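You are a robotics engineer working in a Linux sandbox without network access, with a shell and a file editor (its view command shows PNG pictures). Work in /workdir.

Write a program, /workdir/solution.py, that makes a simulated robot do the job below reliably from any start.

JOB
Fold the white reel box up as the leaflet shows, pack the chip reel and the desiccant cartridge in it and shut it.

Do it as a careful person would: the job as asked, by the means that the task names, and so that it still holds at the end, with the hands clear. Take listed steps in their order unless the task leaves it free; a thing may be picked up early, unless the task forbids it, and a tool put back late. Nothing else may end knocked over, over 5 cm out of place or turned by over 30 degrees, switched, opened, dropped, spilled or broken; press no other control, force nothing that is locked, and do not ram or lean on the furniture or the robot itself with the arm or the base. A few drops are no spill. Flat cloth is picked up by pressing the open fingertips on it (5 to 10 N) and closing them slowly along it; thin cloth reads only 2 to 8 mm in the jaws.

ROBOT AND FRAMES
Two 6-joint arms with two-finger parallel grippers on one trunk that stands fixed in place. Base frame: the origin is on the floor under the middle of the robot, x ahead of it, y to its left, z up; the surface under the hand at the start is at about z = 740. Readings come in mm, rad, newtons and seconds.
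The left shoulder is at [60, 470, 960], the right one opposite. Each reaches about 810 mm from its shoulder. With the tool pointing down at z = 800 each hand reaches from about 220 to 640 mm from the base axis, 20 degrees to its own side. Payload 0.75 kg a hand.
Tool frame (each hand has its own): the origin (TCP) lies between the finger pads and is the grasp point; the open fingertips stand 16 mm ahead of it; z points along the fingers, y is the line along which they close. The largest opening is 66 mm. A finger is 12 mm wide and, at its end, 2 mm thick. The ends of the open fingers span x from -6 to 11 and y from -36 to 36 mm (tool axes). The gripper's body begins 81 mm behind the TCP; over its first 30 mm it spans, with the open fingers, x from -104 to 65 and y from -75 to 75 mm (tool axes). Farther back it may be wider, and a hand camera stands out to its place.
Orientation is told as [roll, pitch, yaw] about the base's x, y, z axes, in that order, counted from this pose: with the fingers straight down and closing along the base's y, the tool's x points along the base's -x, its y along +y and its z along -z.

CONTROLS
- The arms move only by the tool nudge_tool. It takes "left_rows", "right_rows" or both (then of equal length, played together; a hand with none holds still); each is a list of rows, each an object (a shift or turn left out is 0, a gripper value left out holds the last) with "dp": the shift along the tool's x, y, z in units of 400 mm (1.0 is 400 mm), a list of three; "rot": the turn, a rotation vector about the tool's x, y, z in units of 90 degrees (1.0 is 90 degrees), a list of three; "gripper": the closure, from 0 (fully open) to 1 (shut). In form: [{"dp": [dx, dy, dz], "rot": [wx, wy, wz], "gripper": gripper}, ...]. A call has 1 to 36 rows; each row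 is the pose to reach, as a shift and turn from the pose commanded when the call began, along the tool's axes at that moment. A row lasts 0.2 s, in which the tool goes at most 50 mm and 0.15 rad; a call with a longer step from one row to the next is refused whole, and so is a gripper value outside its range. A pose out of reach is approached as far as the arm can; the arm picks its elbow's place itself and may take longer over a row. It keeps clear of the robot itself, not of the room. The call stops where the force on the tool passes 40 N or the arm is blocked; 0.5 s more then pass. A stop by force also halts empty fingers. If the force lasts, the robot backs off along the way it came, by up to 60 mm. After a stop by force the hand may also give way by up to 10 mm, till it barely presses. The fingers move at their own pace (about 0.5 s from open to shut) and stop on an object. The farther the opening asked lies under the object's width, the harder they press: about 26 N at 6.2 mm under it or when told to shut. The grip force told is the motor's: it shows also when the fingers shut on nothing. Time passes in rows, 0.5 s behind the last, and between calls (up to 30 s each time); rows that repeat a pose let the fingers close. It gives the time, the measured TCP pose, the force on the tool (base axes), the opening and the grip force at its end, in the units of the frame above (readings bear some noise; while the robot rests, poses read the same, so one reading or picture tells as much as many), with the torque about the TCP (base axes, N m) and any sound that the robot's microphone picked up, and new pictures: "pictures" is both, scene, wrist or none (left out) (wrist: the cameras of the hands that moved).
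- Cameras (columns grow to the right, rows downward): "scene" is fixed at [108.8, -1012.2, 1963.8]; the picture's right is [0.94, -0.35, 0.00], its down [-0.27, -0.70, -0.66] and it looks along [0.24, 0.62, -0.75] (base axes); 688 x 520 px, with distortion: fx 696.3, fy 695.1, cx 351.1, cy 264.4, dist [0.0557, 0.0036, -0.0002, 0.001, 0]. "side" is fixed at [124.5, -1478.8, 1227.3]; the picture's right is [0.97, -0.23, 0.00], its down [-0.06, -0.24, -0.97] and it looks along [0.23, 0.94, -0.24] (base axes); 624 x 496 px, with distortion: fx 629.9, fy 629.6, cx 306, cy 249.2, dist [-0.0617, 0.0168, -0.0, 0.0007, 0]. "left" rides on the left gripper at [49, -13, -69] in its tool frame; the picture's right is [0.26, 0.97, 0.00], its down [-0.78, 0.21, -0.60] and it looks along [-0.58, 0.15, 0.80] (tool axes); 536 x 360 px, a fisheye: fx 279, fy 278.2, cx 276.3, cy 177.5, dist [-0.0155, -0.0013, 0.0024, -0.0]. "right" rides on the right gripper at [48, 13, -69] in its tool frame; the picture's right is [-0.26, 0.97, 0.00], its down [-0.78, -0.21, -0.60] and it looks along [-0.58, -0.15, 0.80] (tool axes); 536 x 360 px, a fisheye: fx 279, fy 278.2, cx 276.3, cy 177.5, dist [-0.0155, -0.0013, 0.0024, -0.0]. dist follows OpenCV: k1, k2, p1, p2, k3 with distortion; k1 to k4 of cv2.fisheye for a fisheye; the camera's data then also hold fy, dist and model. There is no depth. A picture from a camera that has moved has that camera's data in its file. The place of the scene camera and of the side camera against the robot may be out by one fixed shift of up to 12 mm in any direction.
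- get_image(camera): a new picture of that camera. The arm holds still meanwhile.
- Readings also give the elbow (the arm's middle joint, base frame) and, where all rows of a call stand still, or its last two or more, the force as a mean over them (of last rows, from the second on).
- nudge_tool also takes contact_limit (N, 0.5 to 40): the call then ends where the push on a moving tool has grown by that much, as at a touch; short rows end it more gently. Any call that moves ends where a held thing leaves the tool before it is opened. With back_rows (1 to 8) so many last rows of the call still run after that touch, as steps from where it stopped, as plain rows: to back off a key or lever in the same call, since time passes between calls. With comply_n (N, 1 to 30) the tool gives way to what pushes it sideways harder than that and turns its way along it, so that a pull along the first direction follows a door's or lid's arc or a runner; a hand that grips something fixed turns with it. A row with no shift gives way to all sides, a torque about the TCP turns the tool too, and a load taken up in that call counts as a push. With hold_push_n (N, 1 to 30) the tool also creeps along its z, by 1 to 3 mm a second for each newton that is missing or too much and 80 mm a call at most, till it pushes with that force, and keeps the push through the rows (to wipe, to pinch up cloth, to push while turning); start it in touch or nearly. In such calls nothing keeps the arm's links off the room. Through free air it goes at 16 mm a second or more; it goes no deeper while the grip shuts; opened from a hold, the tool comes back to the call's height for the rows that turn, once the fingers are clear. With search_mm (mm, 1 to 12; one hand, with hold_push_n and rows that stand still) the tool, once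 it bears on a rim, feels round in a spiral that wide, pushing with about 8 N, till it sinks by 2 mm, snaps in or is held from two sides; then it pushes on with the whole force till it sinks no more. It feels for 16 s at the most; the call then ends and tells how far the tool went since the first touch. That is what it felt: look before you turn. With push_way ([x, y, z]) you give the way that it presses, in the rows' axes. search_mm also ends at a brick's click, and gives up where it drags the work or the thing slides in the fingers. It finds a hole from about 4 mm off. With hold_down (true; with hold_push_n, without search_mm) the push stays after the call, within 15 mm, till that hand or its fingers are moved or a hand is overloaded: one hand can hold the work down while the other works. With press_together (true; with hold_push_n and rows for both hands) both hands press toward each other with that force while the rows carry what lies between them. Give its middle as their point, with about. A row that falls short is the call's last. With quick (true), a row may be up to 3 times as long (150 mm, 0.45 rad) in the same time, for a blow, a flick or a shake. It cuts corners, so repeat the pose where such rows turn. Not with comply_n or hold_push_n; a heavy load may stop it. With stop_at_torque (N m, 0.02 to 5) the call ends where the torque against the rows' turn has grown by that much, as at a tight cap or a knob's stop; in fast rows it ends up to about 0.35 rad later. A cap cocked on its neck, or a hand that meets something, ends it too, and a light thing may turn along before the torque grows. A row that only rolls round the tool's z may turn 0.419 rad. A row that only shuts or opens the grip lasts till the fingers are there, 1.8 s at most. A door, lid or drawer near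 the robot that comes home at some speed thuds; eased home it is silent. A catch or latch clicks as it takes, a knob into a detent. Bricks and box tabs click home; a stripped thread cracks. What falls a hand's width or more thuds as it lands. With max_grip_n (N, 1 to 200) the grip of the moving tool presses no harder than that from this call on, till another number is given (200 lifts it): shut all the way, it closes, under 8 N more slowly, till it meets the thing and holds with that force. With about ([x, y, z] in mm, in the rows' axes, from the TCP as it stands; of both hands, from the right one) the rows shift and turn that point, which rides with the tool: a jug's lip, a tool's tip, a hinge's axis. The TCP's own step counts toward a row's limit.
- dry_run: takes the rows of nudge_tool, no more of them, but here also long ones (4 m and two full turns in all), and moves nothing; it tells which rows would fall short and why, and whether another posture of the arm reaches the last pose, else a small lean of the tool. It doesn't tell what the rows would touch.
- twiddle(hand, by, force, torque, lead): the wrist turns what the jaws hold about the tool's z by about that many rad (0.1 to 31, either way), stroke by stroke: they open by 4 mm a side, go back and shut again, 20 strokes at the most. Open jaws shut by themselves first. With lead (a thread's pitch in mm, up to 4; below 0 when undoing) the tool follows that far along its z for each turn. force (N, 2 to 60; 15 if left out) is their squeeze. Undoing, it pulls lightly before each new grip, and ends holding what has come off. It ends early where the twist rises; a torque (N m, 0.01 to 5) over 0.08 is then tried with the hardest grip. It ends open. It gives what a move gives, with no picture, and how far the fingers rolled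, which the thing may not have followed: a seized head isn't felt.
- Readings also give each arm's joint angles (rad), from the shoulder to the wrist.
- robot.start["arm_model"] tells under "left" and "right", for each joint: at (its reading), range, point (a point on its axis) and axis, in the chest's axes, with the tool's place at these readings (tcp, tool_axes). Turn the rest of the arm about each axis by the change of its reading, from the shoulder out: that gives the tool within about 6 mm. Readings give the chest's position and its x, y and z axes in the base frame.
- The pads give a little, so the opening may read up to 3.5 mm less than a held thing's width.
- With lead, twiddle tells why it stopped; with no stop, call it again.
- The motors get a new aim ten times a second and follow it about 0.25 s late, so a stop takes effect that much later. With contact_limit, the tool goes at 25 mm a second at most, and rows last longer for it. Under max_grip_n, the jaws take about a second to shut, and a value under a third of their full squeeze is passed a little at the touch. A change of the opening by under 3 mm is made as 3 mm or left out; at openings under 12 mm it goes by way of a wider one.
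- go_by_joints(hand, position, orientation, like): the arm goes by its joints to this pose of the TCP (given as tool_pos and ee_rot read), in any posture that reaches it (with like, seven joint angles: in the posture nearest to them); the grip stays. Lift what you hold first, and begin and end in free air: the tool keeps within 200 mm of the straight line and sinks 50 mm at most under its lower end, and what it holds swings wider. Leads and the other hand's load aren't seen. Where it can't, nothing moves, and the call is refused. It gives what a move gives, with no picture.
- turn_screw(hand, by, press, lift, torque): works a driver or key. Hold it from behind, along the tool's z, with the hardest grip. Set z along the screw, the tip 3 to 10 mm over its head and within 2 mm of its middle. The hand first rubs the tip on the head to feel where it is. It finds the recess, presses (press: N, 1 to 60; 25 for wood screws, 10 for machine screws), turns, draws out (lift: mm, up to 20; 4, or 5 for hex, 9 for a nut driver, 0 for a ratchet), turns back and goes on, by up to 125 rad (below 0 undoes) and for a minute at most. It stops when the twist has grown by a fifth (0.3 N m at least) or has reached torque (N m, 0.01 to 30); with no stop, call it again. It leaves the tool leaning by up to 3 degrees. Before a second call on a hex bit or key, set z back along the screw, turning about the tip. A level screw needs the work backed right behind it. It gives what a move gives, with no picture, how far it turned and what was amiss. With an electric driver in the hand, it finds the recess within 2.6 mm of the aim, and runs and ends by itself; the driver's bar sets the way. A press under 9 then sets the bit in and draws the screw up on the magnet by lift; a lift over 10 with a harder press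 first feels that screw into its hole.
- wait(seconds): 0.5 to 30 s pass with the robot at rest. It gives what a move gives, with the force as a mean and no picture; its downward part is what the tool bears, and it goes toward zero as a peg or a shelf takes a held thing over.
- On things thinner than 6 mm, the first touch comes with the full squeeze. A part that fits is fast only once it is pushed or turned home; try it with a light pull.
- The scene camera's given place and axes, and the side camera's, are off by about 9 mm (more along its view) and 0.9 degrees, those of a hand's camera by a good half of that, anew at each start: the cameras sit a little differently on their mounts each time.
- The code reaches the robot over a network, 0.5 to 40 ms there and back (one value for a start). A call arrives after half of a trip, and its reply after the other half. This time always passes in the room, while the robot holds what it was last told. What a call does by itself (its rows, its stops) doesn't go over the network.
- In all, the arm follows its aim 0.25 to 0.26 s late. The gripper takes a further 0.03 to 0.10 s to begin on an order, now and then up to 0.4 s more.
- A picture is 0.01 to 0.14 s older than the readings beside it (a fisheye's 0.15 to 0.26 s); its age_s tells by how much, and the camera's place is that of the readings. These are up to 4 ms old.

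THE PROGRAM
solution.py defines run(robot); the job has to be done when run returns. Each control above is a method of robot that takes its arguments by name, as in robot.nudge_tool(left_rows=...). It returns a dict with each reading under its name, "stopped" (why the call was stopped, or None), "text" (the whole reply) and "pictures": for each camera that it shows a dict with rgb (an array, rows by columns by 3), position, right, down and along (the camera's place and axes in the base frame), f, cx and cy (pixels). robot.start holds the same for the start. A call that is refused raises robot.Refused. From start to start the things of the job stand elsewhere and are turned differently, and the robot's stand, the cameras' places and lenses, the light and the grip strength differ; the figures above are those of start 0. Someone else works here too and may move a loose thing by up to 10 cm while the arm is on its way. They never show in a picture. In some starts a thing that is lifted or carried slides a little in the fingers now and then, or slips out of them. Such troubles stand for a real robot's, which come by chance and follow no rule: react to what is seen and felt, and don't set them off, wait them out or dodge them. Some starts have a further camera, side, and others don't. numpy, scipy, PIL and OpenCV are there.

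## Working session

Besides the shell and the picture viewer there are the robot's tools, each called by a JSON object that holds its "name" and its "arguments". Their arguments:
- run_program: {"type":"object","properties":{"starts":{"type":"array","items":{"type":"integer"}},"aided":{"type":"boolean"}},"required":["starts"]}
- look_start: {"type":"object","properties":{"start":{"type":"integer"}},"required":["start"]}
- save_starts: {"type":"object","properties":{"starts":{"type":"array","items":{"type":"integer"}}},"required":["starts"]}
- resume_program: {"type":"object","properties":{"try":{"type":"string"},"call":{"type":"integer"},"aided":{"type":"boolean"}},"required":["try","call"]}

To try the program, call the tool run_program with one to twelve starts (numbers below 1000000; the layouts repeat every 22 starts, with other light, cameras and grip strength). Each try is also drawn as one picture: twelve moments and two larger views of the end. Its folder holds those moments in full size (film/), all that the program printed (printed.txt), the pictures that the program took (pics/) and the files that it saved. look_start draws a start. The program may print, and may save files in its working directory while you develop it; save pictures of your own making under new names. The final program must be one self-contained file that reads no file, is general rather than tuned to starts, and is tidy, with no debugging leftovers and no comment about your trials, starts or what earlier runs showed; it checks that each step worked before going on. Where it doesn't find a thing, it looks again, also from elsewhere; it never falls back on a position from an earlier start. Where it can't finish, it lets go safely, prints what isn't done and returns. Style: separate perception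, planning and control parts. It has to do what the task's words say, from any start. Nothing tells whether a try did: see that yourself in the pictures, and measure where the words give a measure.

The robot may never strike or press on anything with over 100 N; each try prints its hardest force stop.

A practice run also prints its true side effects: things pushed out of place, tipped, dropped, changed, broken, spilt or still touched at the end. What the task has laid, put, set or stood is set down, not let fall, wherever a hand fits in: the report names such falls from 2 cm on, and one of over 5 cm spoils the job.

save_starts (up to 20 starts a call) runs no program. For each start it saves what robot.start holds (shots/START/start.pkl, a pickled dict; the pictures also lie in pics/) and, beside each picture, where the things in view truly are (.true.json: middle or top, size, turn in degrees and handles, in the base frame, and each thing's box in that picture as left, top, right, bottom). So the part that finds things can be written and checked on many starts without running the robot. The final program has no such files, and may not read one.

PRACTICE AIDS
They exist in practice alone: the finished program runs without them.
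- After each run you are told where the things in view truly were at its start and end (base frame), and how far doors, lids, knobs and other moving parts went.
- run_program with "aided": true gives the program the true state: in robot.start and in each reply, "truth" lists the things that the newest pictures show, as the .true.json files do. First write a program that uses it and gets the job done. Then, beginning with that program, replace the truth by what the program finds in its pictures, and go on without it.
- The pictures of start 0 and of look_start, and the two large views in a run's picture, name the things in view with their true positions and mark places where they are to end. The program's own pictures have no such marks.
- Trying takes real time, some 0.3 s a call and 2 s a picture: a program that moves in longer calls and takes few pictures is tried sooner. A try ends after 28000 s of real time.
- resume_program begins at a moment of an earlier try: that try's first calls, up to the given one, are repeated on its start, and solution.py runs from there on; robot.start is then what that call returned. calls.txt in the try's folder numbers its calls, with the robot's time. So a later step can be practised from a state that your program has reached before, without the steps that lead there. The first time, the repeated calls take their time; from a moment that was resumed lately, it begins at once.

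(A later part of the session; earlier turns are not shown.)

```bash
cd /workdir; cat src/f_control.py src/g_job.py; cat dev/mk dev/shim.py dev/pre.py
```

```text
# ======================================================================================================
# Control: soft joints with friction, driven through nudge_tool
# ======================================================================================================

STIFFNESS = vec(95, 265, 227, 35, 37, 20) * 1000


def sag_and_slack(q):
    """How far gravity and friction keep each joint from its command."""
    upper, fore = np.sin(q[1] + ELBOW_OFFSET), np.sin(q[1] + q[2])
    return (vec(0, .017 * upper + .006 * fore, .007 * fore, 0, .001, 0),
            vec(.0022, .0075 + .0105 * max(upper, 0), .0068, .001, .0038, .0005))


class Stopped(Failure):
    """The robot ended a move early."""


class Arm:
    """What one arm was last told, and which way the friction in each of its joints stands."""

    def __init__(self, hand):
        self.hand, self.gap, self.rub = hand, OPEN, np.zeros(6)
        self.aim = self.q = self.command = None

    def lead(self, q, force=np.zeros(3), tip=np.zeros(3)):
        """The joint command that brings the arm to q and lets it push there."""
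        posture, (sag, slack) = Posture(self.hand, q), sag_and_slack(q)
        self.rub, self.q = np.clip(self.rub + (q - self.q) / .002, -1, 1), q
        return q - sag + slack * self.rub + posture.jacobian(posture.p + posture.R @ tip) @ force / STIFFNESS


class Rig:
    """Moves the hands to poses in the frame of the estimate, and takes pictures."""

    def __init__(self, robot, estimate):
        self.robot, self.estimate, self.reading = robot, estimate, robot.start
        self.arms, self.mounts = {hand: Arm(hand) for hand in HANDS}, {}
        for hand in HANDS:
            self._resume(hand)

    def read_pose(self, hand, reading=None):
        reading = reading or self.reading
        return vec(*reading[hand + '_tool_pos']), Rotation.from_euler('xyz', reading[hand + '_ee_rot']).as_matrix() @ HAND_DOWN

    def joints(self, hand):
        return inverse(hand, *self.read_pose(hand))[0]

    def width(self, hand):
        return self.reading[hand + '_gripper_width']

    def aim(self, hand):
        return self.arms[hand].aim

    def actual(self, hand):
        """The last aim, moved to where the hand has got to."""
        aim, (p, R) = self.aim(hand), self.estimate.kinematics(hand).pose(self.joints(hand))
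        return aim.but(point=p + R @ aim.tip, R=R)

    def _resume(self, hand):
        """Take the present pose as the commanded one, as the robot does after a stop."""
        arm = self.arms[hand]
        arm.q = arm.command = self.joints(hand)
        arm.aim = Aim(*self.estimate.kinematics(hand).pose(arm.q), np.zeros(3), arm.gap).by(arm.aim.tip if arm.aim else fingertip())

    def synchronise(self, hand, rise=0.):
        """Command a pose outright, so that later rows count from a known one."""
        arm, (p, R) = self.arms[hand], self.read_pose(hand)
        arm.q = self.joints(hand)
        arm.command = arm.lead(inverse(hand, p + rise * EZ, R)[0])
        goal = Posture(hand, arm.command)
        self.reading = self.robot.go_by_joints(hand=hand, position=goal.p.tolist(),
                                               orientation=Rotation.from_matrix(goal.R @ HAND_DOWN).as_euler('xyz').tolist())
        arm.aim = Aim(*self.estimate.kinematics(hand).pose(arm.q), np.zeros(3), arm.gap).by(arm.aim.tip)

    def move(self, hand, *aims, **options):
        self.move_both({hand: aims}, **options)

    def move_both(self, paths, **options):
        commands = {}
        for hand, aims in paths.items():
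            arm, kinematics, rows = self.arms[hand], self.estimate.kinematics(hand), rows_between(self.aim(hand), aims)
            solved = [kinematics.joints(row.tcp, row.R) for row in rows]
            if min(margin for _, margin in solved) < -.03 or abs(np.diff([arm.q] + [q for q, _ in solved], axis=0)).max() > 1.2:
                raise Unreachable(f'the {hand} hand cannot reach')
            commands[hand] = [(q, row) for (q, _), row in zip(solved, rows)]
        for hand, aims in paths.items():
            arm = self.arms[hand]
            commands[hand] = [(arm.lead(q, row.force, row.tip), row.gap) for q, row in commands[hand]]
            arm.aim = aims[-1].but()
        self._play(commands, options)

    def travel(self, hand, postures, goal):
        """Follow joint angles through free air to an aim."""
        arm = self.arms[hand]
        commands = [(arm.lead(q), goal.gap) for q in postures + postures[-1:] * goal.hold]
        arm.aim = goal.free()
        if commands:
            self._play({hand: commands}, {})

    def _play(self, commands, options):
        count = max(len(rows) for rows in commands.values())
        steps = {hand: [] for hand in commands}
        last = {hand: self.arms[hand].command for hand in commands}
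        for i in range(count):
            wanted = {hand: rows[min(i, len(rows) - 1)] for hand, rows in commands.items()}
            ends = [(Posture(hand, last[hand]), Posture(hand, q)) for hand, (q, _) in wanted.items()]
            parts = 1 + int(max(max(np.linalg.norm(a.p - b.p) / 46, np.linalg.norm(rotvec(a.R.T @ b.R)) / .14) for a, b in ends))
            for hand, (q, gap) in wanted.items():
                steps[hand] += [(between, gap) for between in np.linspace(last[hand], q, parts + 1)[1:]]
                last[hand] = q
        for first in range(0, len(steps[hand]), 36):
            rows = {hand + '_rows': self._rows(self.arms[hand], part[first:first + 36]) for hand, part in steps.items()}
            self.reading = self.robot.nudge_tool(**rows, **options)
            if self.reading['stopped']:
                for hand in HANDS:
                    self._resume(hand)
                raise Stopped(self.reading['stopped'])

    @staticmethod
    def _rows(arm, steps):
        origin, rows = Posture(arm.hand, arm.command), []
        for q, gap in steps:
            posture = Posture(arm.hand, q)
            rows.append({'dp': ((posture.p - origin.p) @ origin.R / 400).tolist(),
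                         'rot': (rotvec(origin.R.T @ posture.R) / (np.pi / 2)).tolist()})
            if abs(gap - arm.gap) >= 3 or gap != arm.gap and gap in (0, OPEN):
                rows[-1]['gripper'], arm.gap = float(np.clip(1 - gap / OPEN, 0, 1)), gap
            arm.command = q
        return rows

    def shot(self, source, reading=None):
        """A new picture (or that of a reading) for the estimate."""
        if reading is None:
            reading = self.robot.get_image(camera=source)
        camera = Camera(reading['pictures'][source])
        if source not in HANDS:
            return Shot(source, camera)
        p, R = self.read_pose(source)
        mount, share = self.mounts.get(source, (None, 0))
        if share < .93 and self.width(source) > OPEN - 1:
            fitted = fit_mount(camera.moved(R.T, -R.T @ p), self.width(source))
            mount, share = self.mounts[source] = fitted if fitted[1] >= share else (mount, share)
        camera.p, camera.R = mount.p, mount.R
        return Shot(source, camera, self.joints(source))


# ======================================================================================================
# Skills that all steps share
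# ======================================================================================================

class Worker:
    """Both hands, what is known of the table, and moves that keep clear of it all."""

    def __init__(self, robot):
        self.estimate = Estimate()
        self.rig = Rig(robot, self.estimate)
        self.things = {}

    @property
    def box(self):
        return self.estimate.box()

    def balls(self, hand, aims=None):
        """The space that an arm takes up now, or on its way through some aims."""
        room = Room(hand, self.estimate.kinematics(hand), [])
        if aims is None:
            return room.balls(self.rig.joints(hand), self.rig.aim(hand).gap)
        swept = [room.balls(room.kinematics.joints(aim.tcp, aim.R)[0], aim.gap) for aim in aims]
        return np.vstack([centres for centres, _ in swept]), np.concatenate([radii for _, radii in swept])

    def room(self, hand, other_arm=None, box=None):
        return Room(hand, self.estimate.kinematics(hand), list(self.things.values()), panel_blocks(box or self.box), other_arm)

    def go(self, hand, aim):
        """Take a clear way through the air."""
        room = self.room(hand, self.balls(other(hand)))
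        goal, margin = room.kinematics.joints(aim.tcp, aim.R)
        if margin < -.02:
            raise Unreachable(f'the {hand} hand cannot reach')
        self.rig.travel(hand, room.way(self.rig.arms[hand].q, goal, max(aim.gap, self.rig.aim(hand).gap)), aim)

    def look(self, source):
        return self.estimate.update(self.rig.shot(source))

    def rest_aim(self, hand):
        side = 1 if hand == 'left' else -1
        return Aim(vec(330, side * 330, 1060), attitude(-side * 25, 10))

    def rise(self, hand, height=40.):
        aim = self.rig.aim(hand).free()
        self.rig.move(hand, aim.shifted(height * EZ))

    def pin_aims(self, hand, point, heading, lean, roll, force):
        """Hover, touch and press with both fingertips."""
        R = attitude(heading, lean, roll)
        touch = Aim(point, R, fingertip(corner=-np.sign(R[2, 0])), gap=OPEN)
        return [touch.shifted(35 * EZ), touch.shifted(6 * EZ), touch.but(force=-force * EZ, pace=4)]

    def choose_pin(self, hand, points, other_arm, force=14.):
        """The most comfortable way to hold the card down at one of some points (the first are liked best)."""
        room, best = self.room(hand, other_arm), (-np.inf, None)
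        for rank, point in enumerate(points):
            outward = np.degrees(np.arctan2(*(point - SHOULDER[hand])[1::-1]))
            for swing, lean, roll in ((s, l, r) for s in (0, -30, 30, -60, 60) for l in (20, 30, 40, 48) for r in (0, 180)):
                aims = self.pin_aims(hand, point, outward + swing, lean, roll, force)
                ease = min(room.ease(aims[::2]), 1) - .1 * rank - abs(swing) / 600 - lean / 400
                if ease > best[0]:
                    best = ease, aims
        return best

    def pin(self, hand, aims):
        self.go(hand, aims[0])
        self.rig.move(hand, *aims[1:])

    def choose(self, options, pin_points, force=14.):
        """The best of some (hand, maker of aims, liking) together with a pin for the other hand."""
        rated = []
        for hand, make, liking in options:
            aims = make(self.box)
            rated.append((min(self.room(hand).ease(aims), 1) + liking, hand, make, aims))
        best = (-np.inf, None, None, None)
        for ease, hand, make, aims in sorted(rated, key=lambda r: -r[0])[:5]:
            if ease > max(best[0], -.5):
                pin_ease, pin = self.choose_pin(other(hand), pin_points(make), self.balls(hand, aims[::2]), force)
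                if min(ease, pin_ease + .2) > best[0]:
                    best = min(ease, pin_ease + .2), hand, make, pin
        return best


#!/bin/bash
# usage: mk TRIAL [RUN MARK] : builds solution.py from src + shim + trial
cd /workdir; : > /tmp/state.py
if [ -n "$2" ]; then python3 -c "
import pickle,base64
m=pickle.load(open('runs/$2/marks.pkl','rb'))['$3']; print('STATE=%r'%base64.b64encode(pickle.dumps(m)).decode(),file=open('/tmp/state.py','w')); print('call',m['n'])"; fi
cat src/[a-y]_*.py dev/shim.py /tmp/state.py $(for f in $1; do echo dev/$f.py; done) > solution.py; python3 -m py_compile solution.py
import pickle, base64, traceback
np.set_printoptions(suppress=True, precision=1, linewidth=200)
class Count:
    def __init__(s,robot,n=0): s._r=robot; s.n=n; s.start=robot.start; s.Refused=robot.Refused; s.T={}; s.new=set(); s.note(robot.start)
    def note(s,r):
        s.new=set()
        for t in r.get('truth',[]): n=t['name'].replace('white reel box','').strip(); s.T[n]=t; s.new.add(n)
        return r
    def __getattr__(s,k):
        f=getattr(s._r,k)
        def call(**a):
            s.n+=1; return s.note(f(**a))
        return call
TN={'side+':'right side','side-':'left side','back ear+':'right back ear','back ear-':'left back ear','front ear+':'right front ear','front ear-':'left front ear','front':'front wall','top':'wall top','inner':'inner wall','back':'back wall','lid':'lid','wing+':'right lid wing','wing-':'left lid wing','flap':'lid flap'}
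DEV=dict(marks={},shots=[],log=[])
def true_box():
    r=DEV['robot']; b=r.T['']; c=vec(*b['centre']); y=np.radians(b['yaw'])
    if 'lid' in r.new and 'back wall' in r.T:
        d=vec(*r.T['back wall' if abs(r.T['back wall']['now'])>2 else 'lid']['pivot'])-c; y2=np.arctan2(d[1],d[0])-np.pi/2
        if abs(wrap(y2-y))<0.012: y=y+wrap(y2-y)/2
    return Box(c[0],c[1],y,{k:r.T[v]['now'] for k,v in TN.items() if v in r.T})
def say(*names):
    r=DEV['robot']; b=r.T.get('')
    if b is None: return ''
    return '[%d %d y%d%s '%(*b['centre'][:2],b['yaw'],' TILT%s z%d'%(b['tilt'],b['centre'][2]) if b['tilt'] else '')+' '.join('%s=%s%s'%(n,r.T[TN[n]]['now'] if TN[n] in r.T else '','' if TN[n] in r.new else '?') for n in names)+']'
def mark(name,job):
    r=job.rig.robot; job.rig.robot=None; reading=job.rig.reading; job.rig.reading={k:v for k,v in reading.items() if k not in('pictures','text','truth')}
    for m,_ in job.rig.mounts.values(): m.rgb=None
    DEV['marks'][name]=dict(n=r.n,T=dict(r.T),job=freeze(job)); job.rig.robot=r; job.rig.reading=reading
    pickle.dump(DEV['marks'],open('marks.pkl','wb')); print('MARK',name,r.n,'t',reading['clock'])
def freeze(o):
    if type(o).__name__ in globals() and hasattr(o,'__dict__') and type(o) is globals()[type(o).__name__]: return ('@obj',type(o).__name__,id(o),freeze(o.__dict__))
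    if isinstance(o,dict): return {k:freeze(v) for k,v in o.items()}
    if isinstance(o,(list,tuple)): return type(o)(freeze(v) for v in o)
    return o.copy() if isinstance(o,np.ndarray) else o
def thaw(o,memo):
    if isinstance(o,tuple) and len(o)==4 and isinstance(o[0],str) and o[0]=='@obj':
        if o[2] not in memo: memo[o[2]]=object.__new__(globals()[o[1]]); memo[o[2]].__dict__.update(thaw(o[3],memo))
        return memo[o[2]]
    if isinstance(o,dict): return {k:thaw(v,memo) for k,v in o.items()}
    if isinstance(o,(list,tuple)): return type(o)(thaw(v,memo) for v in o)
    return o
_play0=Rig._play
def _play(s,commands,options):
    _play0(s,commands,options)
    for h in commands:
        a=s.arms[h]; DEV['log'].append(dict(h=h,cmd=a.command.copy(),q=a.q.copy(),rub=a.rub.copy(),meas=s.joints(h),force=a.aim.force,z=a.aim.point[2],F=s.reading[h+'_ft_force'],n=s.robot.n))
Rig._play=_play
_shot0=Rig.shot
def _shot(s,source,reading=None):
    sh=_shot0(s,source,reading); r=s.robot; cam=dict(sh.camera.__dict__); cam['rgb']=cv2.imencode('.png',cam['rgb'])[1]
    tb=true_box() if '' in r.T else None
    DEV['shots'].append(dict(n=r.n,source=source,cam=cam,q=sh.q,x=s.estimate.x.copy(),P=s.estimate.P.copy(),T={k:v for k,v in r.T.items()},new=set(r.new),true=tb and (tb.origin,tb.yaw,tb.angles))); return sh
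Rig.shot=_shot
def run(robot):
    st=pickle.loads(base64.b64decode(STATE)) if 'STATE' in globals() else None
    r=DEV['robot']=Count(robot,st['n'] if st else 0); job=None
    if st:
        r.T={**st['T'],**r.T}; job=thaw(st['job'],{}); job.rig.robot=r; job.rig.reading=robot.start
    try: trial(r,job)
    except Exception: print(traceback.format_exc()[-900:])
    pickle.dump((DEV['shots'],DEV['log']),open('rec.pkl','wb'))
def truth_things(job):
    T=DEV['robot'].T
    if 'chip reel' in T:
        t=T['chip reel']; job.things['reel']=Block(vec(*t['centre'][:2],833),turn(EZ,t['yaw']),vec(92,35,95))
    job.things['leaflet']=Block(vec(700,0,870),turn(EY,-52),vec(170,260,6))
def truth_angles(job,spread=1.):
    b=true_box()
    for k,v in b.angles.items():
        if TN[k] in DEV['robot'].new: job.estimate.expect_angle(k,v,spread if v else .1)
def setup(robot):
    job=Worker(robot); b=true_box(); job.estimate.expect_place(*b.origin[:2],b.yaw,1,.005); truth_things(job)
    for h in HANDS: job.rig.synchronise(h,20); job.rig.shot(h)
    for h in HANDS: job.go(h,job.rest_aim(h))
    for h,sg in(('left',1),('right',-1)):
        for u,v,z,az,lean,roll in((0,sg*60,150,-sg*50,10,sg*50),(-70,sg*80,80,-sg*90,15,0),(40,sg*80,70,-sg*60,35,90*sg),(-40,sg*40,70,-sg*60,30,-60*sg)):
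            try: job.go(h,Aim(job.box.at(u,v,z),attitude(az,lean,roll),hold=1))
            except Failure as e: print(h,e); continue
            f=job.look(h); print(h[0],f and '%.2f'%f.share(),end=' ')
        job.go(h,job.rest_aim(h))
    print('est',job.estimate.x[28:30],np.degrees(job.estimate.x[30:31]),say()); mark('cal',job); return job
```

```bash
cd /workdir; cat src/b_vision.py; cat dev/w3.py dev/lib.py dev/fake.py dev/feas.py dev/f1.py
```

```text
# ======================================================================================================
# Perception: cameras and pictures
# ======================================================================================================

class Camera:
    """A picture with the lens and the place of its camera."""

    def __init__(self, picture):
        u, _, vt = np.linalg.svd(np.array([picture['right'], picture['down'], picture['along']], float))
        self.p, self.R = vec(*picture['position']), u @ vt
        self.f, self.c = vec(picture['f'], picture.get('fy', picture['f'])), vec(picture['cx'], picture['cy'])
        self.dist, self.fisheye = vec(*picture.get('dist', [0] * 5)), picture.get('model') == 'fisheye'
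        self.rgb = picture['rgb']

    def moved(self, R, shift):
        camera = copy.copy(self)
        camera.p, camera.R = R @ self.p + shift, self.R @ R.T
        return camera

    def nudged(self, change, pivot):
        """The camera shifted by change[:3] and turned by change[3:] about a point."""
        R = rot(change[3:])
        return self.moved(R, pivot - R @ pivot + change[:3])

    def project(self, points):
        q = (points - self.p) @ self.R.T
        if self.fisheye:
            r = np.hypot(q[..., 0], q[..., 1]) + 1e-9
            theta = np.arctan2(r, q[..., 2])
            return q[..., :2] * (theta * np.polyval([*self.dist[3::-1], 1], theta ** 2) / r)[..., None] * self.f + self.c
        m = q[..., :2] / np.maximum(q[..., 2:], 1e-3)
        return self._distort(m) * self.f + self.c

    def _distort(self, m):
        k1, k2, p1, p2, k3 = self.dist
        x, y = m[..., 0], m[..., 1]
        r2 = np.minimum(x * x + y * y, 2.)
        gain = 1 + r2 * (k1 + r2 * (k2 + r2 * k3))
        return np.stack([x * gain + 2 * p1 * x * y + p2 * (r2 + 2 * x * x),
                         y * gain + p1 * (r2 + 2 * y * y) + 2 * p2 * x * y], -1)

    def sees(self, points, border=6):
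        uv = self.project(points)
        size = vec(*self.rgb.shape[1::-1])
        return (uv > border).all(-1) & (uv < size - 1 - border).all(-1) & ((points - self.p) @ self.R[2] > 20)

    def gradient(self, points):
        """Pixels per mm along each base axis, shaped (points, 2, 3)."""
        uv = self.project(points)
        return np.stack([self.project(points + .05 * axis) - uv for axis in np.eye(3)], -1) / .05


def sample(image, uv):
    """Bilinear lookup of an image at any array of pixel positions."""
    flat = uv.reshape(-1, 2).astype(np.float32)
    grid = np.vstack([flat, np.zeros((1000 - len(flat) % 1000, 2), np.float32)]).reshape(-1, 1000, 2)
    values = cv2.remap(image, grid, None, cv2.INTER_LINEAR, borderMode=cv2.BORDER_REPLICATE)
    return values.reshape(-1, *image.shape[2:])[:len(flat)].reshape(*uv.shape[:-1], *image.shape[2:])


def blur(image, sigma):
    return cv2.GaussianBlur(image.astype(np.float32), (0, 0), sigma)


def peaks(response, positions):
    """Position (finer than the steps) and height of the greatest value in each row."""
    i = np.arange(len(response))
    j = np.clip(response.argmax(1), 1, response.shape[1] - 2)
    before, best, after = response[i, j - 1], response[i, j], response[i, j + 1]
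    shift = np.clip(.5 * (before - after) / np.minimum(before - 2 * best + after, -1e-6), -1, 1)
    return positions[j] + shift * (positions[1] - positions[0]), best


def image_normals(camera, points, tangents, outwards):
    """Pixel positions of points on an edge, and the edge's unit normals there, pointing outward."""
    uv = camera.project(points)
    along = camera.project(points + tangents) - uv
    normals = unit(np.c_[along[:, 1], -along[:, 0]])
    return uv, normals * np.sign(((camera.project(points + outwards) - uv) * normals).sum(1))[:, None]


def finger_outline(gap):
    """Points, tangents and outward directions of the fingers' outline as the hand's camera sees it."""
    near, far = fingertip(corner=1), fingertip(corner=-1)
    back, pad = vec(16.67, 17.62, -24), vec(-11.44, 2.4, -14)
    middle = (near + far + back + pad) / 4
    rows = [(a + (b - a) * t + vec(0, gap / 2, 0), unit(b - a), unit(a + (b - a) * t - middle))
            for a, b, steps in ((far, near, np.linspace(.2, .8, 6)), (near, back, np.linspace(.06, 1, 10)),
                                (far, pad, np.linspace(.08, 1, 10))) for t in steps]
    rows = np.array(rows)
    return np.concatenate([rows, rows * vec(1, -1, 1)]).transpose(1, 0, 2)


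def fit_mount(camera, gap):
    """Correct a hand camera (given in tool axes) by the fingers' outline; also gives the share that fits."""
    brightness = blur(camera.rgb.max(2), .6)
    points, tangents, outwards = finger_outline(gap)
    spread, change = vec(4, 4, 4, .006, .006, .006), np.zeros(6)
    for reach in (28, 14, 8, 4, 3):
        uv, normals = image_normals(camera.nudged(change, camera.p), points, tangents, outwards)
        steps = np.arange(-reach - 1, reach + 1.1, .5)
        profile = sample(brightness, uv[:, None] + normals[:, None] * steps[:, None])
        rise = (profile[:, 4:] - profile[:, :-4]) * (profile[:, :-4] < (70 if reach > 8 else 255))
        offsets, strength = peaks(rise, steps[2:-2])
        found = uv + normals * offsets[:, None]

        def misses(c):
            return ((found - camera.nudged(c, camera.p).project(points)) * normals).sum(1)

        for _ in range(3):
            miss = misses(change)
            weight = 2 * (strength > 18) / (1 + (miss / max(reach / 3, 1)) ** 2)
            J = np.stack([(miss - misses(change + e)) / e.sum() for e in np.diag(spread / 100)], 1)
            change = change + np.linalg.solve(J.T @ (J * weight[:, None]) + np.diag(spread ** -2),
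                                              J.T @ (weight * miss) - change / spread ** 2)
    return camera.nudged(change, camera.p), np.mean((abs(misses(change)) < 1) & (strength > 18))


class Tones:
    """What the pixels of a picture look like: card, the dark robot, or anything else."""

    def __init__(self, rgb):
        rgb = blur(rgb, .7)
        least, most = rgb.min(2), rgb.max(2)
        white = np.percentile(least, 97)
        self.pale = np.log(least + .07 * white)
        dark = most < .3 * np.percentile(most, 90)
        self.robot = cv2.dilate(cv2.morphologyEx(dark.astype(np.uint8), cv2.MORPH_OPEN, np.ones((7, 7))),
                                np.ones((7, 7))).astype(np.float32)
        self.blue = (rgb[..., 2] - rgb[..., 0]) / (rgb.sum(2) + 30)
        self.mat = (self.blue > .08) & ~dark
        self.card = np.where(dark, 0, np.where(self.mat, -1, 1)).astype(np.float32)


# ======================================================================================================
# Perception: the edges of the box
# ======================================================================================================

CUT, BEND, SCORE = range(3)


def _edge_table():
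    """Rows of u, v, outward normal, panel and kind: cut edges, bends at creases, and dark lines on the card."""
    rows = []

    def add(a, b, name, kind, spacing):
        a, b = vec(*a), vec(*b)
        length = np.linalg.norm(b - a)
        if length < 6:
            return
        count, normal = int(length / spacing), vec(b[1] - a[1], a[0] - b[0]) / length
        kin = [PANELS[k][3] for k in NAMES if name == PANELS[k][0] or k == PANELS[name][0]]
        for point in a + np.outer((np.arange(count) + .5) / count, b - a):
            joined = kind == CUT and any(inside(outline, point + .5 * normal) for outline in kin)
            rows.append((*point, *normal, NAMES.index(name), BEND if joined else kind))

    for name, (_, _, _, outline) in PANELS.items():
        for a, b in zip(outline, outline[1:] + outline[:1]):
            add(a, b, name, CUT, 5)
    scores = [((-100, WALL_V), (100, WALL_V), 'base'), ((-34, -WALL_V), (34, -WALL_V), 'base'),
              ((-96, LID_V), (96, LID_V), 'back'), ((-94, FLAP_V), (94, FLAP_V), 'lid')]
    for s in (1, -1):
        scores += [((s * SIDE_U, -100), (s * SIDE_U, 100), 'base'), ((s * 44, -105.7), (s * 74, -105.7), 'base'),
                   ((s * WING_U, 176), (s * WING_U, 362), 'lid')]
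    for a, b, name in scores:
        add(a, b, name, SCORE, 6)
    return np.array(rows)


EDGE_TABLE = _edge_table()


def card_in_the_way(box, eye, points, own):
    """For each line of sight: whether another panel lies before the point, and whether one lies on it at all."""
    before, anywhere = np.zeros(len(points), bool), np.zeros(len(points), bool)
    for k, name in enumerate(NAMES):
        R, t = box.frames[name]
        start = (eye - t) @ R
        sight = (points - t) @ R - start
        share = (CARD * (start[2] > CARD / 2) - start[2]) / np.where(abs(sight[:, 2]) < 1e-6, 1e-6, sight[:, 2])
        hit = (share > 0) & (own != k) & inside(PANELS[name][3], start[:2] + sight[:, :2] * share[:, None])
        anywhere |= hit
        before |= hit & ((1 - share) * np.linalg.norm(sight, axis=1) > 2)
    return before, anywhere


class Edges:
    """The edge points of the box that a camera can see."""

    def __init__(self, box, camera, panels=None):
        table = EDGE_TABLE if panels is None else EDGE_TABLE[np.isin(EDGE_TABLE[:, 4], panels)]
        panel, kind = table[:, 4].astype(int), table[:, 5].astype(int)
        inner = np.array([((camera.p - t) @ R)[2] > CARD / 2 for R, t in box.frames.values()])[panel]
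        flat, normal = np.c_[table[:, :2], CARD * inner], np.c_[table[:, 2:4], np.zeros(len(table))]
        points = box.place(flat, panel)
        outwards = box.place(flat + normal, panel) - points
        tangents = box.place(flat + np.cross(EZ, normal), panel) - points
        sight = camera.p - points
        across = unit(np.cross(tangents, sight))
        squint = (across * outwards).sum(1)
        across *= np.sign(squint)[:, None]
        scale = camera.f[0] / np.linalg.norm(sight, axis=1)
        hidden = card_in_the_way(box, camera.p, points, panel)[0]
        backed = card_in_the_way(box, camera.p, points + across * (2 + 2 / scale)[:, None], panel)[1]
        rim = CARD * scale * (unit(sight) * outwards).sum(1)
        bent = np.array([abs(box.angles[name]) > 12 for name in HINGES])
        by_bend = np.zeros(len(table), bool)
        for name in np.array(HINGES)[bent]:
            axis, centre = box.hinges[name]
            by_bend |= np.linalg.norm(np.cross(points - centre, axis), axis=1) < 9
        usable = np.where(kind == SCORE, inner & ~by_bend & (scale * abs(squint) > .45),
                          ~backed | (kind == CUT) & (rim > .8))
        keep = usable & ~hidden & camera.sees(points) & (abs(squint) > .12)
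        self.flat, self.panel, self.kind, self.backed = flat[keep], panel[keep], kind[keep], backed[keep]
        self.points, self.tangents, self.outwards = points[keep], tangents[keep], outwards[keep]
        self.uv, self.normals = image_normals(camera, self.points, self.tangents, self.outwards)
        self.gradient = np.einsum('ni,nij->nj', self.normals, camera.gradient(self.points))

    def measure(self, camera, tones, reach):
        """Offsets in pixels to the edges in the picture, whether one was found, and whether the robot hides it."""
        steps = np.arange(-reach - 1, reach + 1.1, .5)
        line = self.uv[:, None] + self.normals[:, None] * steps[:, None]
        profile = sample(tones.pale, line)
        response = profile[:, :-4] - profile[:, 4:]
        score = self.kind == SCORE
        response[score] = self._dark_lines(camera, tones, score, steps[2:-2]) if reach <= 7 else 0
        response[sample(tones.robot, line)[:, 2:-2] > .1] = 0
        offsets, strength = peaks(response, steps[2:-2])
        covered = sample(tones.robot, self.uv) > .1
        return offsets, (strength > .13) & ~covered, covered

    def _dark_lines(self, camera, tones, chosen, steps):
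        points, tangents, outwards = self.points[chosen, None], self.tangents[chosen, None], self.outwards[chosen, None]
        across = steps / (self.gradient * self.outwards).sum(1)[chosen, None]

        def tone(*offsets):
            return np.mean([sample(tones.pale, camera.project(points + outwards * (across + o)[..., None] + tangents * t))
                            for o in offsets for t in (-2, 0, 2)], 0)

        left, right = tone(-5, -4), tone(4, 5)
        return 5 * ((left + right) / 2 - tone(-1, 0, 1)) * (abs(left - right) < .1)


# ======================================================================================================
# Perception: one estimate of the arms' errors, the scene camera's error, and the state of the box
# ======================================================================================================

@dataclass
class Shot:
    """A picture; from a hand it has its camera in tool axes, and the joint readings."""
    source: str
    camera: Camera
    q: np.ndarray = None

    def __post_init__(self):
        self.tones = Tones(self.camera.rgb)


@dataclass
class Fit:
    """How well the model of the box lies on a picture."""
    panel: np.ndarray
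    matched: np.ndarray

    def share(self, *names):
        chosen = np.isin(self.panel, [NAMES.index(name) for name in names or NAMES])
        return self.matched[chosen].sum() / (chosen.sum() + 2.)

    def count(self, *names):
        return int(self.matched[np.isin(self.panel, [NAMES.index(name) for name in names or NAMES])].sum())


class Estimate:
    """A Kalman filter whose measurements are the edges of the box in pictures."""
    ARM = {'left': slice(0, 11), 'right': slice(11, 22)}
    SCENE, PLACE, ANGLES, JITTER = slice(22, 28), slice(28, 31), slice(31, 45), slice(45, 51)
    JITTER_SPREAD = vec(.6, .6, .8, .003, .003, .003)

    def __init__(self):
        self.x = np.r_[Kinematics.USUAL, Kinematics.USUAL, np.zeros(29)]
        self.P = np.diag(np.r_[Kinematics.SPREAD, Kinematics.SPREAD, 8, 8, 8, .012, .012, .012, 12, 12, .03,
                               np.full(len(HINGES), .1), self.JITTER_SPREAD] ** 2)

    def kinematics(self, hand, x=None):
        return Kinematics(hand, (self.x if x is None else x)[self.ARM[hand]])

    def box(self, x=None):
        x = self.x if x is None else x
        return Box(*x[self.PLACE], dict(zip(HINGES, x[self.ANGLES])))

    def _reset(self, index, value, spread):
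        self.P[index, :] = self.P[:, index] = 0
        self.x[index], self.P[index, index] = value, spread ** 2

    def expect_place(self, x, y, yaw, spread, yaw_spread):
        for i, value, s in zip(range(51)[self.PLACE], (x, y, yaw), (spread, spread, yaw_spread)):
            self._reset(i, value, s)

    def loosen_place(self, spread, yaw_spread):
        self.P[self.PLACE, self.PLACE] += np.diag(vec(spread, spread, yaw_spread) ** 2)

    def expect_angle(self, name, value, spread):
        self._reset(self.ANGLES.start + HINGES.index(name), value, spread)

    def angle_spread(self, name):
        i = self.ANGLES.start + HINGES.index(name)
        return np.sqrt(self.P[i, i])

    def camera(self, shot, x=None):
        """The camera of a shot in the base frame, and the twists by which the state moves it."""
        x = self.x if x is None else x
        twists = np.zeros((51, 6))
        if shot.q is None:
            part, camera, pivot = self.SCENE, shot.camera, shot.camera.p
        else:
            arm = self.kinematics(shot.source, x)
            pivot, R = arm.pose(shot.q)
            part, camera = self.JITTER, shot.camera.moved(R, pivot)
            twists[self.ARM[shot.source]] = arm.twists(shot.q)
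        twists[part] = [slide(a) for a in np.eye(3)] + [twist(a, pivot) for a in np.eye(3)]
        return camera.nudged(x[part], pivot), twists

    def _sensitivity(self, box, twists, points, panel, gradient):
        """Change of some pixel coordinates of points on the box with each entry of the state."""
        twists = -twists
        twists[self.PLACE] = slide(EX), slide(EY), twist(EZ, box.origin)
        twists[self.ANGLES] = [np.radians(twist(*box.hinges[name])) for name in HINGES]
        J = np.c_[np.cross(points, gradient), gradient] @ twists.T
        J[:, self.ANGLES] *= CARRIES[panel]
        return J

    def _search(self, shot):
        """The likely state that puts the outline of the box best on the border between card and mat."""
        box, (camera, twists) = self.box(), self.camera(shot)
        edges = Edges(box, camera)
        chosen = np.flatnonzero((edges.kind != SCORE) & ~edges.backed)[::2]
        if len(chosen) < 10:
            return self.x, 0.
        points, uv, normals = edges.points[chosen], edges.uv[chosen], edges.normals[chosen]
        gradient = camera.gradient(points)
        J = np.stack([self._sensitivity(box, twists, points, edges.panel[chosen], gradient[:, i]) for i in (0, 1)], 1)
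        root = np.linalg.cholesky(self.P + 1e-12 * np.eye(51))
        _, gains, modes = np.linalg.svd(J.reshape(-1, 51) @ root, full_matrices=False)
        doubt = gains[0] / np.sqrt(len(chosen))
        if doubt < 2.5:
            return self.x, doubt
        modes = root @ modes[:8].T
        motion, rng = J @ modes, np.random.default_rng(0)
        mean, spread = np.zeros(8), 1.3 * np.eye(8)
        for width in np.geomspace(max(doubt / 3, 2), 1.5, 5):
            trials = mean + rng.standard_normal((1500, 8)) @ spread
            moved = uv + np.einsum('nik,tk->tni', motion, trials)
            card, step = blur(shot.tones.card, width), normals * 1.5 * width
            merit = (sample(card, moved - step) - sample(card, moved + step)).sum(1) - (trials ** 2).sum(1)
            best = trials[np.argsort(-merit)[:40]]
            mean, spread = best[:10].mean(0), 1.2 * np.linalg.cholesky(np.cov(best.T) + 1e-5 * np.eye(8)).T
        return self.x + modes @ mean, doubt

    def fit(self, shot):
        """The state and covariance that a shot gives, and how well they fit it."""
        self.x[self.JITTER] = self.P[self.JITTER, :] = self.P[:, self.JITTER] = 0
        self.P[self.JITTER, self.JITTER] = np.diag(self.JITTER_SPREAD ** 2)
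        x, doubt = self._search(shot)
        prior = np.linalg.inv(self.P)
        for reach in (12, 8, 6, 4, 3, 3) if doubt > 2.5 and shot.q is not None else (6, 4, 3, 3):
            box, (camera, twists) = self.box(x), self.camera(shot, x)
            edges = Edges(box, camera)
            offsets, found, covered = edges.measure(camera, shot.tones, reach)
            J = self._sensitivity(box, twists, edges.points, edges.panel, edges.gradient)
            sharpness = np.linalg.norm(edges.gradient, axis=1) * vec(.4, 1.5, .7)[edges.kind]
            trust = found / (1.5 + 4 * sharpness ** 2)
            tolerance = max(reach / 5, .7) + sharpness
            step = np.zeros(51)
            for _ in range(6):
                weight = trust / (1 + ((offsets - J @ step) / tolerance) ** 2) ** 2
                information = J.T @ (J * weight[:, None]) + prior
                step = np.linalg.solve(information, J.T @ (weight * offsets) - prior @ (x - self.x))
            x = x + step
        matched = found & (abs(offsets - J @ step) < 1.2 + sharpness)
        counted = ~covered & (edges.kind != SCORE)
        return x, np.linalg.inv(information), Fit(edges.panel[counted], matched[counted])

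    def update(self, shot, share=.55, count=25):
        """Take a shot in if the model fits it."""
        x, P, fit = self.fit(shot)
        if fit.share() < share or fit.count() < count:
            return None
        self.x, self.P = x, (P + P.T) / 2
        return fit


from functools import partial
def lift_aims(box,s,V,flip,lean,N=6.5,top=33):
    d=box.way(-s,0); R=hand_axes(d*np.sin(np.radians(lean))-EZ*np.cos(np.radians(lean)),flip*d); edge=box.at(s*158.1,V,1); hinge=box.at(-s*SIDE_U,V,1)
    a=Aim(edge,R,fingertip(-flip),pace=4); out=[a.shifted(-5*d+30*EZ,pace=30,hold=1),a.shifted(-5*d+6*EZ,pace=30),a.shifted(-5*d,force=-3*EZ),a.but(force=(N+2.5)*d-3*EZ),a.but(force=N*d,hold=1)]
    def at(phi,pace):
        c,sn=polar(1,phi); r=-d*c+EZ*sn; t=d*sn+EZ*c
        return a.but(point=hinge+r*(264.6-phi/25),force=-N*r+t*min(1,.4+phi/30),pace=pace)
    up=[at(1,1.5),at(3,3)]+[at(p,8) for p in np.linspace(3,top,7)[1:]]
    return out+up+[u.but(pace=14) for u in up[-2:0:-1]]+[at(1,8),a.shifted(-10*d+5*EZ),out[0]]
def trial(robot,job):
    job=job or setup(robot); T=robot.T
    for s in(-1,1):
        opts=[(h,partial(lift_aims,s=s,V=V,flip=f,lean=L),0) for h in HANDS for V in(-80,-40,0,40,80) for f in(1,-1) for L in(12,)]
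        e,h,make,pin=job.choose(opts,lambda m:[job.box.at(-s*137,np.clip(m.keywords['V']+dv,-65,65),CARD) for dv in(0,)]); print(s,e,h,make and make.keywords)
        if e<0: continue
        job.pin(other(h),pin); n=sided('side',-s); m=sided('side',s)
        for k in range(3):
            job.go(h,make(job.box)[0]); job.estimate.loosen_place(1.5,.01); f=job.look(h); A=make(job.box,N=(6.5,5,8)[k]); out=[]
            for seg in(A[1:5],A[5:7],A[7:9],A[9:11],A[11:13]):
                job.rig.move(h,*seg); e=job.box.local(job.rig.actual(h).point)-job.box.local(seg[-1].point); out.append('%s/%s/%s(%.0f,%.0f,%.0f)'%(T['']['tilt'],T[TN[n]]['now'],T[TN[m]]['now'],*e))
            job.rig.move(h,*A[13:]); print(f and '%.2f'%f.share(),' '.join(out),say(n,m))
        job.rise(other(h)); job.rig.shot('scene'); print(say(n,m)); job.go(h,job.rest_aim(h)); job.go(other(h),job.rest_aim(other(h))); break
import pickle,json,time,sys,glob,os
for f in sorted(glob.glob('/workdir/src/[a-y]_*.py')): exec(compile(open(f).read(),f,'exec'))
np.set_printoptions(precision=1,suppress=True,linewidth=200)
def load_start(s):
    d=pickle.load(open(f'/workdir/shots/{s}/start.pkl','rb')); T={}
    for c in d['pictures']:
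        for t in json.load(open(f'/workdir/shots/{s}/pics/000_{c}.true.json'))['things']: T[t['name']]=t
    return d,T
def overlay(est,shot,scale=1.5,x=None):
    cam,_=est.camera(shot,x); e=Edges(est.box(x),cam); off,found,cov=e.measure(cam,shot.tones,3); im=cv2.resize(cam.rgb[...,::-1],None,fx=scale,fy=scale)
    for p,o,f,c in zip(e.uv,off,found,cov): cv2.circle(im,tuple(int(v) for v in (p+.5)*scale),1+int(scale>1.6),(128,128,128) if c else (0,200,0) if f and abs(o)<1.5 else (0,0,255) if f else (255,0,255),-1)
    return im
def sheet(ims,cols,name='a'):
    H=max(i.shape[0] for i in ims); W=max(i.shape[1] for i in ims); S=np.zeros((H*-(-len(ims)//cols),W*cols,3),np.uint8)
    for k,i in enumerate(ims): S[k//cols*H:k//cols*H+i.shape[0],k%cols*W:k%cols*W+i.shape[1]]=i
    cv2.imwrite(f'/workdir/v/{name}.png',S)
# a stand-in robot without physics: checks that a trial runs and plans
import sys,pickle,json,numpy as np
src=open('/workdir/solution.py').read(); G={'__name__':'sol'}; import types; m=types.ModuleType('sol'); sys.modules['sol']=m; G=m.__dict__; exec(compile(src,'solution.py','exec'),G)
from scipy.spatial.transform import Rotation
import os; os.chdir('/tmp')
class Fake:
    Refused=RuntimeError
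    def __init__(s,k):
        s.start=pickle.load(open(f'/workdir/shots/{k}/start.pkl','rb')); T={}
        for c in s.start['pictures']:
            for t in json.load(open(f'/workdir/shots/{k}/pics/000_{c}.true.json'))['things']: T[t['name']]=t
        s.start['truth']=list(T.values()); s.r=dict(s.start); s.cmd={h:s.pose(h) for h in('left','right')}
    def pose(s,h): return np.array(s.r[h+'_tool_pos']),Rotation.from_euler('xyz',s.r[h+'_ee_rot']).as_matrix()@G['HAND_DOWN']
    def set(s,h,p,R):
        s.cmd[h]=p,R; a=G['DEV'].get('arms',{}).get(h)
        if a is not None: P=G['Posture'](h,a.q); p,R=P.p,P.R
        s.r[h+'_tool_pos']=p; s.r[h+'_ee_rot']=Rotation.from_matrix(R@G['HAND_DOWN']).as_euler('xyz')
    def go_by_joints(s,hand,position,orientation): s.set(hand,np.array(position),Rotation.from_euler('xyz',orientation).as_matrix()@G['HAND_DOWN']); return dict(s.r)
    def nudge_tool(s,**k):
        for h in('left','right'):
            if h+'_rows' in k:
                r=k[h+'_rows'][-1]; p,R=s.cmd[h]; s.set(h,p+R@r['dp']*400,R@Rotation.from_rotvec(np.array(r['rot'])*np.pi/2).as_matrix()); n=len(k[h+'_rows'])
                for r in k[h+'_rows']:
                    if 'gripper' in r: s.r[h+'_gripper_width']=66*(1-r['gripper'])
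        s.r['clock']=round(s.r['clock']+.2*n+.5,1); return dict(s.r)
    def get_image(s,camera): return dict(s.r)
    def wait(s,seconds): return dict(s.r)
i0=G['Rig']._play
def play(s,c,o): G['DEV']['arms']=s.arms; i0(s,c,o)
G['Rig']._play=play
G['Estimate'].update=lambda s,*a,**k:G['Fit'](np.zeros(99,int),np.ones(99,bool))
sh=G['Rig'].shot; G['Rig'].shot=lambda s,*a,**k:None
G['run'](Fake(int(sys.argv[1])))
exec(open('/workdir/dev/lib.py').read())
from functools import partial
class FR:
    start=load_start(4)[0]
def worker(x,y,yaw,angles={}):
    w=Worker(FR); w.estimate.expect_place(x,y,np.radians(yaw),1,.01)
    for k,v in angles.items(): w.estimate.expect_angle(k,v,1)
    w.things['leaflet']=Block(vec(715,0,870),turn(EY,-52),vec(170,300,6)); return w
def why(w,h,aims,other_arm=None):
    r=w.room(h,other_arm); qs=[r.kinematics.joints(a.tcp,a.R) for a in aims]
    return 'm%.2f c%.0f'%(min(m for q,m in qs),min(r.clearance(q,a.gap,True) for (q,m),a in zip(qs,aims)))
exec(open('/workdir/dev/feas.py').read())
for x,y,yaw in((410,-10,18),(410,-60,20),(410,-100,20),(420,-60,28),(390,-60,20),(440,-60,20),(410,-60,8),(400,-60,-15)):
    w=worker(x,y,yaw); t=time.time(); print(x,y,yaw)
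    for s in(-1,1):
        n=sided('side',s)
        for tag,fn,leans,swings,pins in(('roll',roll_stages,(12,),(0,) if s<0 else (0,-15,15),lambda m:[w.box.at(-s*137,np.clip(m.keywords['along']+dv,-65,65),CARD) for dv in(0,-40,40)]),('fold',fold_stages,(8,),(0,-20,20),lambda m:[w.box.at(-s*u,np.clip(m.keywords['along'],-65,65),CARD) for u in(60,20)])):
            opts=[(h,partial(fn,name=n,along=V,finger=f,lean=L,swing=sw),-abs(sw)/200) for h in HANDS for V in(-85,0,85) for f in(1,-1) for L in leans for sw in swings]
            e,h,m,pin=w.choose(opts,pins)
            if m: A=m(w.box); print('   ',n,tag,'%.2f'%e,h,list(m.keywords.values())[1:],why(w,h,A),'pin',why(w,other(h),pin,w.balls(h,A)))
            else: print('   ',n,tag,'none')
print(time.time()-t)
```

View /workdir/start0/pics/000_scene.png

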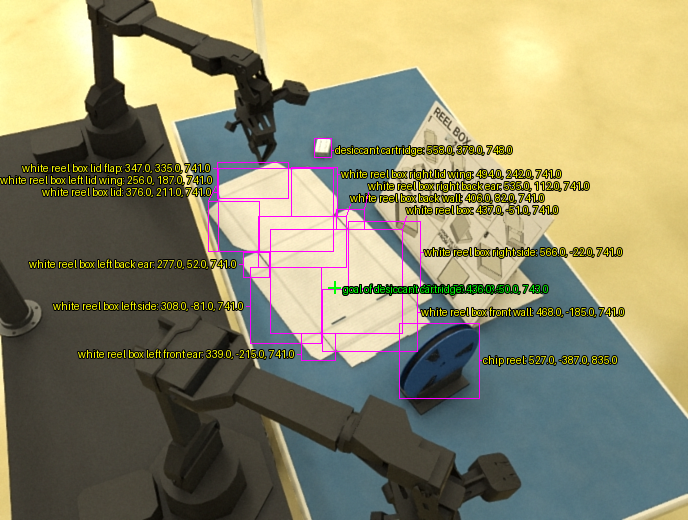

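```bash
cd /workdir; ls runs | tail -5; ls runs/025_start17; cat runs/025_start17/printed.txt; python3 - <<'E'
import pickle
for r in ('025_start17','025_start4'):
    S,L=pickle.load(open(f'runs/{r}/rec.pkl','rb'))
    print(r,{k:v for k,v in S[-1]['true'][2].items()},S[-1]['new'])
print(S[-1]['T']['lid'])
print(S[-1]['T'].keys())
E
```

```text
023_start12
023_start15
024_start12
025_start17
025_start4
calls.txt
film
film.png
marks.pkl
pics
printed.txt
rec.pkl
solution.py
l 0.94 l 0.96 l 0.96 l 0.97 r 0.93 r 0.92 r 0.84 r 0.97 est [412.7  60.7] [-20.7] [413 61 y-21 ]
MARK cal 24 t 37.5
-1 0.4704908468885887 left {'s': -1, 'V': 0, 'flip': -1, 'lean': 12}
0.95 0/0.0/-0.0(2,-1,0) 2/2.4/1.3(1,-1,-1) 11/11.2/4.3(1,-1,-4) 21/20.9/5.0(-0,-2,-4) 31/30.5/6.1(-1,-3,-3) [414 60 y-21 side+=8.5 side-=1.3]
0.89 0/8.5/1.1(1,0,0) 3/8.5/1.1(2,-3,-1) 13/12.8/1.1(2,-3,-0) 22/21.8/2.3(0,-2,-4) 32/31.9/4.4(1,-2,-1) [415 58 y-20 side+=9.5 side-=1.3]
0.90 0/9.5/1.0(2,1,-0) 2/9.5/1.0(2,-0,-3) 12/12.4/1.0(1,-1,-3) 22/22.3/2.2(1,-1,-2) 32/31.7/5.4(1,-2,-2) [415 57 y-20 side+=10.3 side-=1.3]
[413 56 y-20 side+=10.3 side-=1.3]
025_start17 {'side+': 10.3, 'side-': 1.3, 'back ear+': 0.5, 'back ear-': -0.0, 'front ear+': 0.0, 'front ear-': -0.1, 'front': 0.8, 'top': -0.0, 'inner': -0.0, 'back': 0.0, 'lid': 0.0, 'wing+': 0.0, 'wing-': -0.0, 'flap': 0.0} {'', 'left back ear', 'right back ear', 'inside', 'left front ear', 'left lid wing', 'wall top', 'back wall', 'desiccant cartridge', 'box leaflet', 'right side', 'front wall', 'right front ear', 'chip reel', 'left side', 'inner wall'}
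025_start4 {'side+': 1.1, 'side-': 10.4, 'back ear+': -0.0, 'back ear-': 0.1, 'front ear+': -0.0, 'front ear-': 0.1, 'front': 0.8, 'top': -0.0, 'inner': -0.0, 'back': -0.0, 'lid': -0.0, 'wing+': 0.0, 'wing-': 3.2, 'flap': 0.0} {'', 'reel holder', 'left back ear', 'right back ear', 'inside', 'left front ear', 'back wall', 'wall top', 'desiccant cartridge', 'front wall', 'right side', 'box leaflet', 'right front ear', 'chip reel', 'left side', 'inner wall'}
{'name': 'white reel box lid', 'centre': [390.0, 174.0, 742.0], 'moves': 'turns', 'axis': [1.0, -0.09, 0.0], 'pivot': [380.0, 68.0, 742.0], 'now': -0.0, 'shut_open': [90.0, 0.0]}
dict_keys(['', 'chip reel', 'inside', 'desiccant cartridge', 'lid', 'back wall', 'right lid wing', 'left lid wing', 'lid flap', 'right back ear', 'left back ear', 'right side', 'left side', 'box leaflet', 'front wall', 'inner wall', 'wall top', 'left front ear', 'right front ear', 'reel holder'])
```

```bash
cd /workdir; cat runs/025_start4/printed.txt; ls runs/025_start4/film; python3 - <<'E'
import pickle
S,L=pickle.load(open(f'runs/025_start4/rec.pkl','rb'))
for k,v in S[-1]['T'].items(): print(k,{a:b for a,b in v.items() if a in('now','shut_open','goal','size','centre')})
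E
```

```text
l 0.92 l 0.83 l 0.87 l 0.97 r 0.96 r 0.98 r 0.88 right the right hand cannot reach
est [365.9 -94.1] [-5.] [366 -94 y-5 ]
MARK cal 24 t 46.3
-1 -inf None None
1 0.32425948313277037 right {'s': 1, 'V': -40, 'flip': -1, 'lean': 12}
0.89 0/0.3/0.0(-2,-1,1) 3/3.2/0.4(-2,-2,1) 13/12.5/3.5(-1,-2,1) 22/22.1/4.7(-1,-3,1) 32/31.6/5.4(-0,-5,0) [367 -97 y-6 TILT2 z745 side-=3.5 side+=1.0]
0.56 3/3.5/1.0(-2,-1,2) 5/5.4/1.0(-2,-2,1) 15/15.0/1.0(-3,-1,-0) 25/24.7/2.6(-4,-2,-1) 33/33.0/6.7(-3,-4,-5) [368 -98 y-6 TILT3 z746 side-=5.1 side+=1.2]
None 3/5.0/1.1(-3,-2,1) 6/6.1/1.1(-4,-2,2) 16/15.6/1.1(-6,-2,-0) 25/25.2/2.6(-7,-2,-1) 33/33.3/9.2(-8,-3,-5) [367 -100 y-7 TILT4 z748 side-=5.9 side+=1.2]
[367 -97 y-7 side-=10.4 side+=1.1]
00_0s.png
01_15s.png
02_20s.png
03_36s.png
04_45s.png
05_56s.png
06_62s.png
07_76s.png
08_84s.png
09_98s.png
10_99s.png
11_108s.png
 {'centre': [367.0, -97.0, 742.0], 'size': [213.0, 223.0, 3.0]}
chip reel {'centre': [580.0, -347.0, 835.0], 'size': [178.0, 178.0, 18.0]}
inside {'size': [186.0, 186.0]}
desiccant cartridge {'centre': [557.0, 426.0, 748.0], 'size': [56.0, 36.0, 17.0]}
lid {'centre': [390.0, 174.0, 742.0], 'now': -0.0, 'shut_open': [90.0, 0.0]}
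back wall {'centre': [384.0, 39.0, 742.0], 'now': -0.0, 'shut_open': [90.0, 0.0]}
right lid wing {'centre': [512.0, 167.0, 741.0], 'now': 0.0, 'shut_open': [90.0, 0.0]}
left lid wing {'centre': [260.0, 183.0, 764.0], 'now': 3.2, 'shut_open': [90.0, 0.0]}
lid flap {'centre': [401.0, 301.0, 741.0], 'now': 0.0, 'shut_open': [90.0, 0.0]}
right back ear {'centre': [515.0, 22.0, 742.0], 'now': -0.0, 'shut_open': [90.0, 0.0]}
left back ear {'centre': [253.0, 55.0, 746.0], 'now': 0.1, 'shut_open': [90.0, 0.0]}
right side {'centre': [498.0, -114.0, 742.0], 'now': 1.1, 'shut_open': [90.0, 0.0]}
left side {'centre': [236.0, -81.0, 746.0], 'now': 10.4, 'shut_open': [90.0, 0.0]}
box leaflet {'centre': [707.0, 17.0, 873.0], 'size': [420.0, 193.0, 265.0]}
front wall {'centre': [350.0, -233.0, 742.0], 'now': 0.8, 'shut_open': [90.0, 0.0]}
inner wall {'centre': [343.0, -290.0, 743.0], 'now': -0.0, 'shut_open': [90.0, 0.0]}
wall top {'centre': [346.0, -262.0, 742.0], 'now': -0.0, 'shut_open': [90.0, 0.0]}
left front ear {'centre': [219.0, -217.0, 746.0], 'now': 0.1, 'shut_open': [90.0, 0.0]}
right front ear {'centre': [481.0, -250.0, 742.0], 'now': -0.0, 'shut_open': [90.0, 0.0]}
reel holder {'centre': [579.0, -347.0, 761.0], 'size': [70.0, 124.0, 42.0]}
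```

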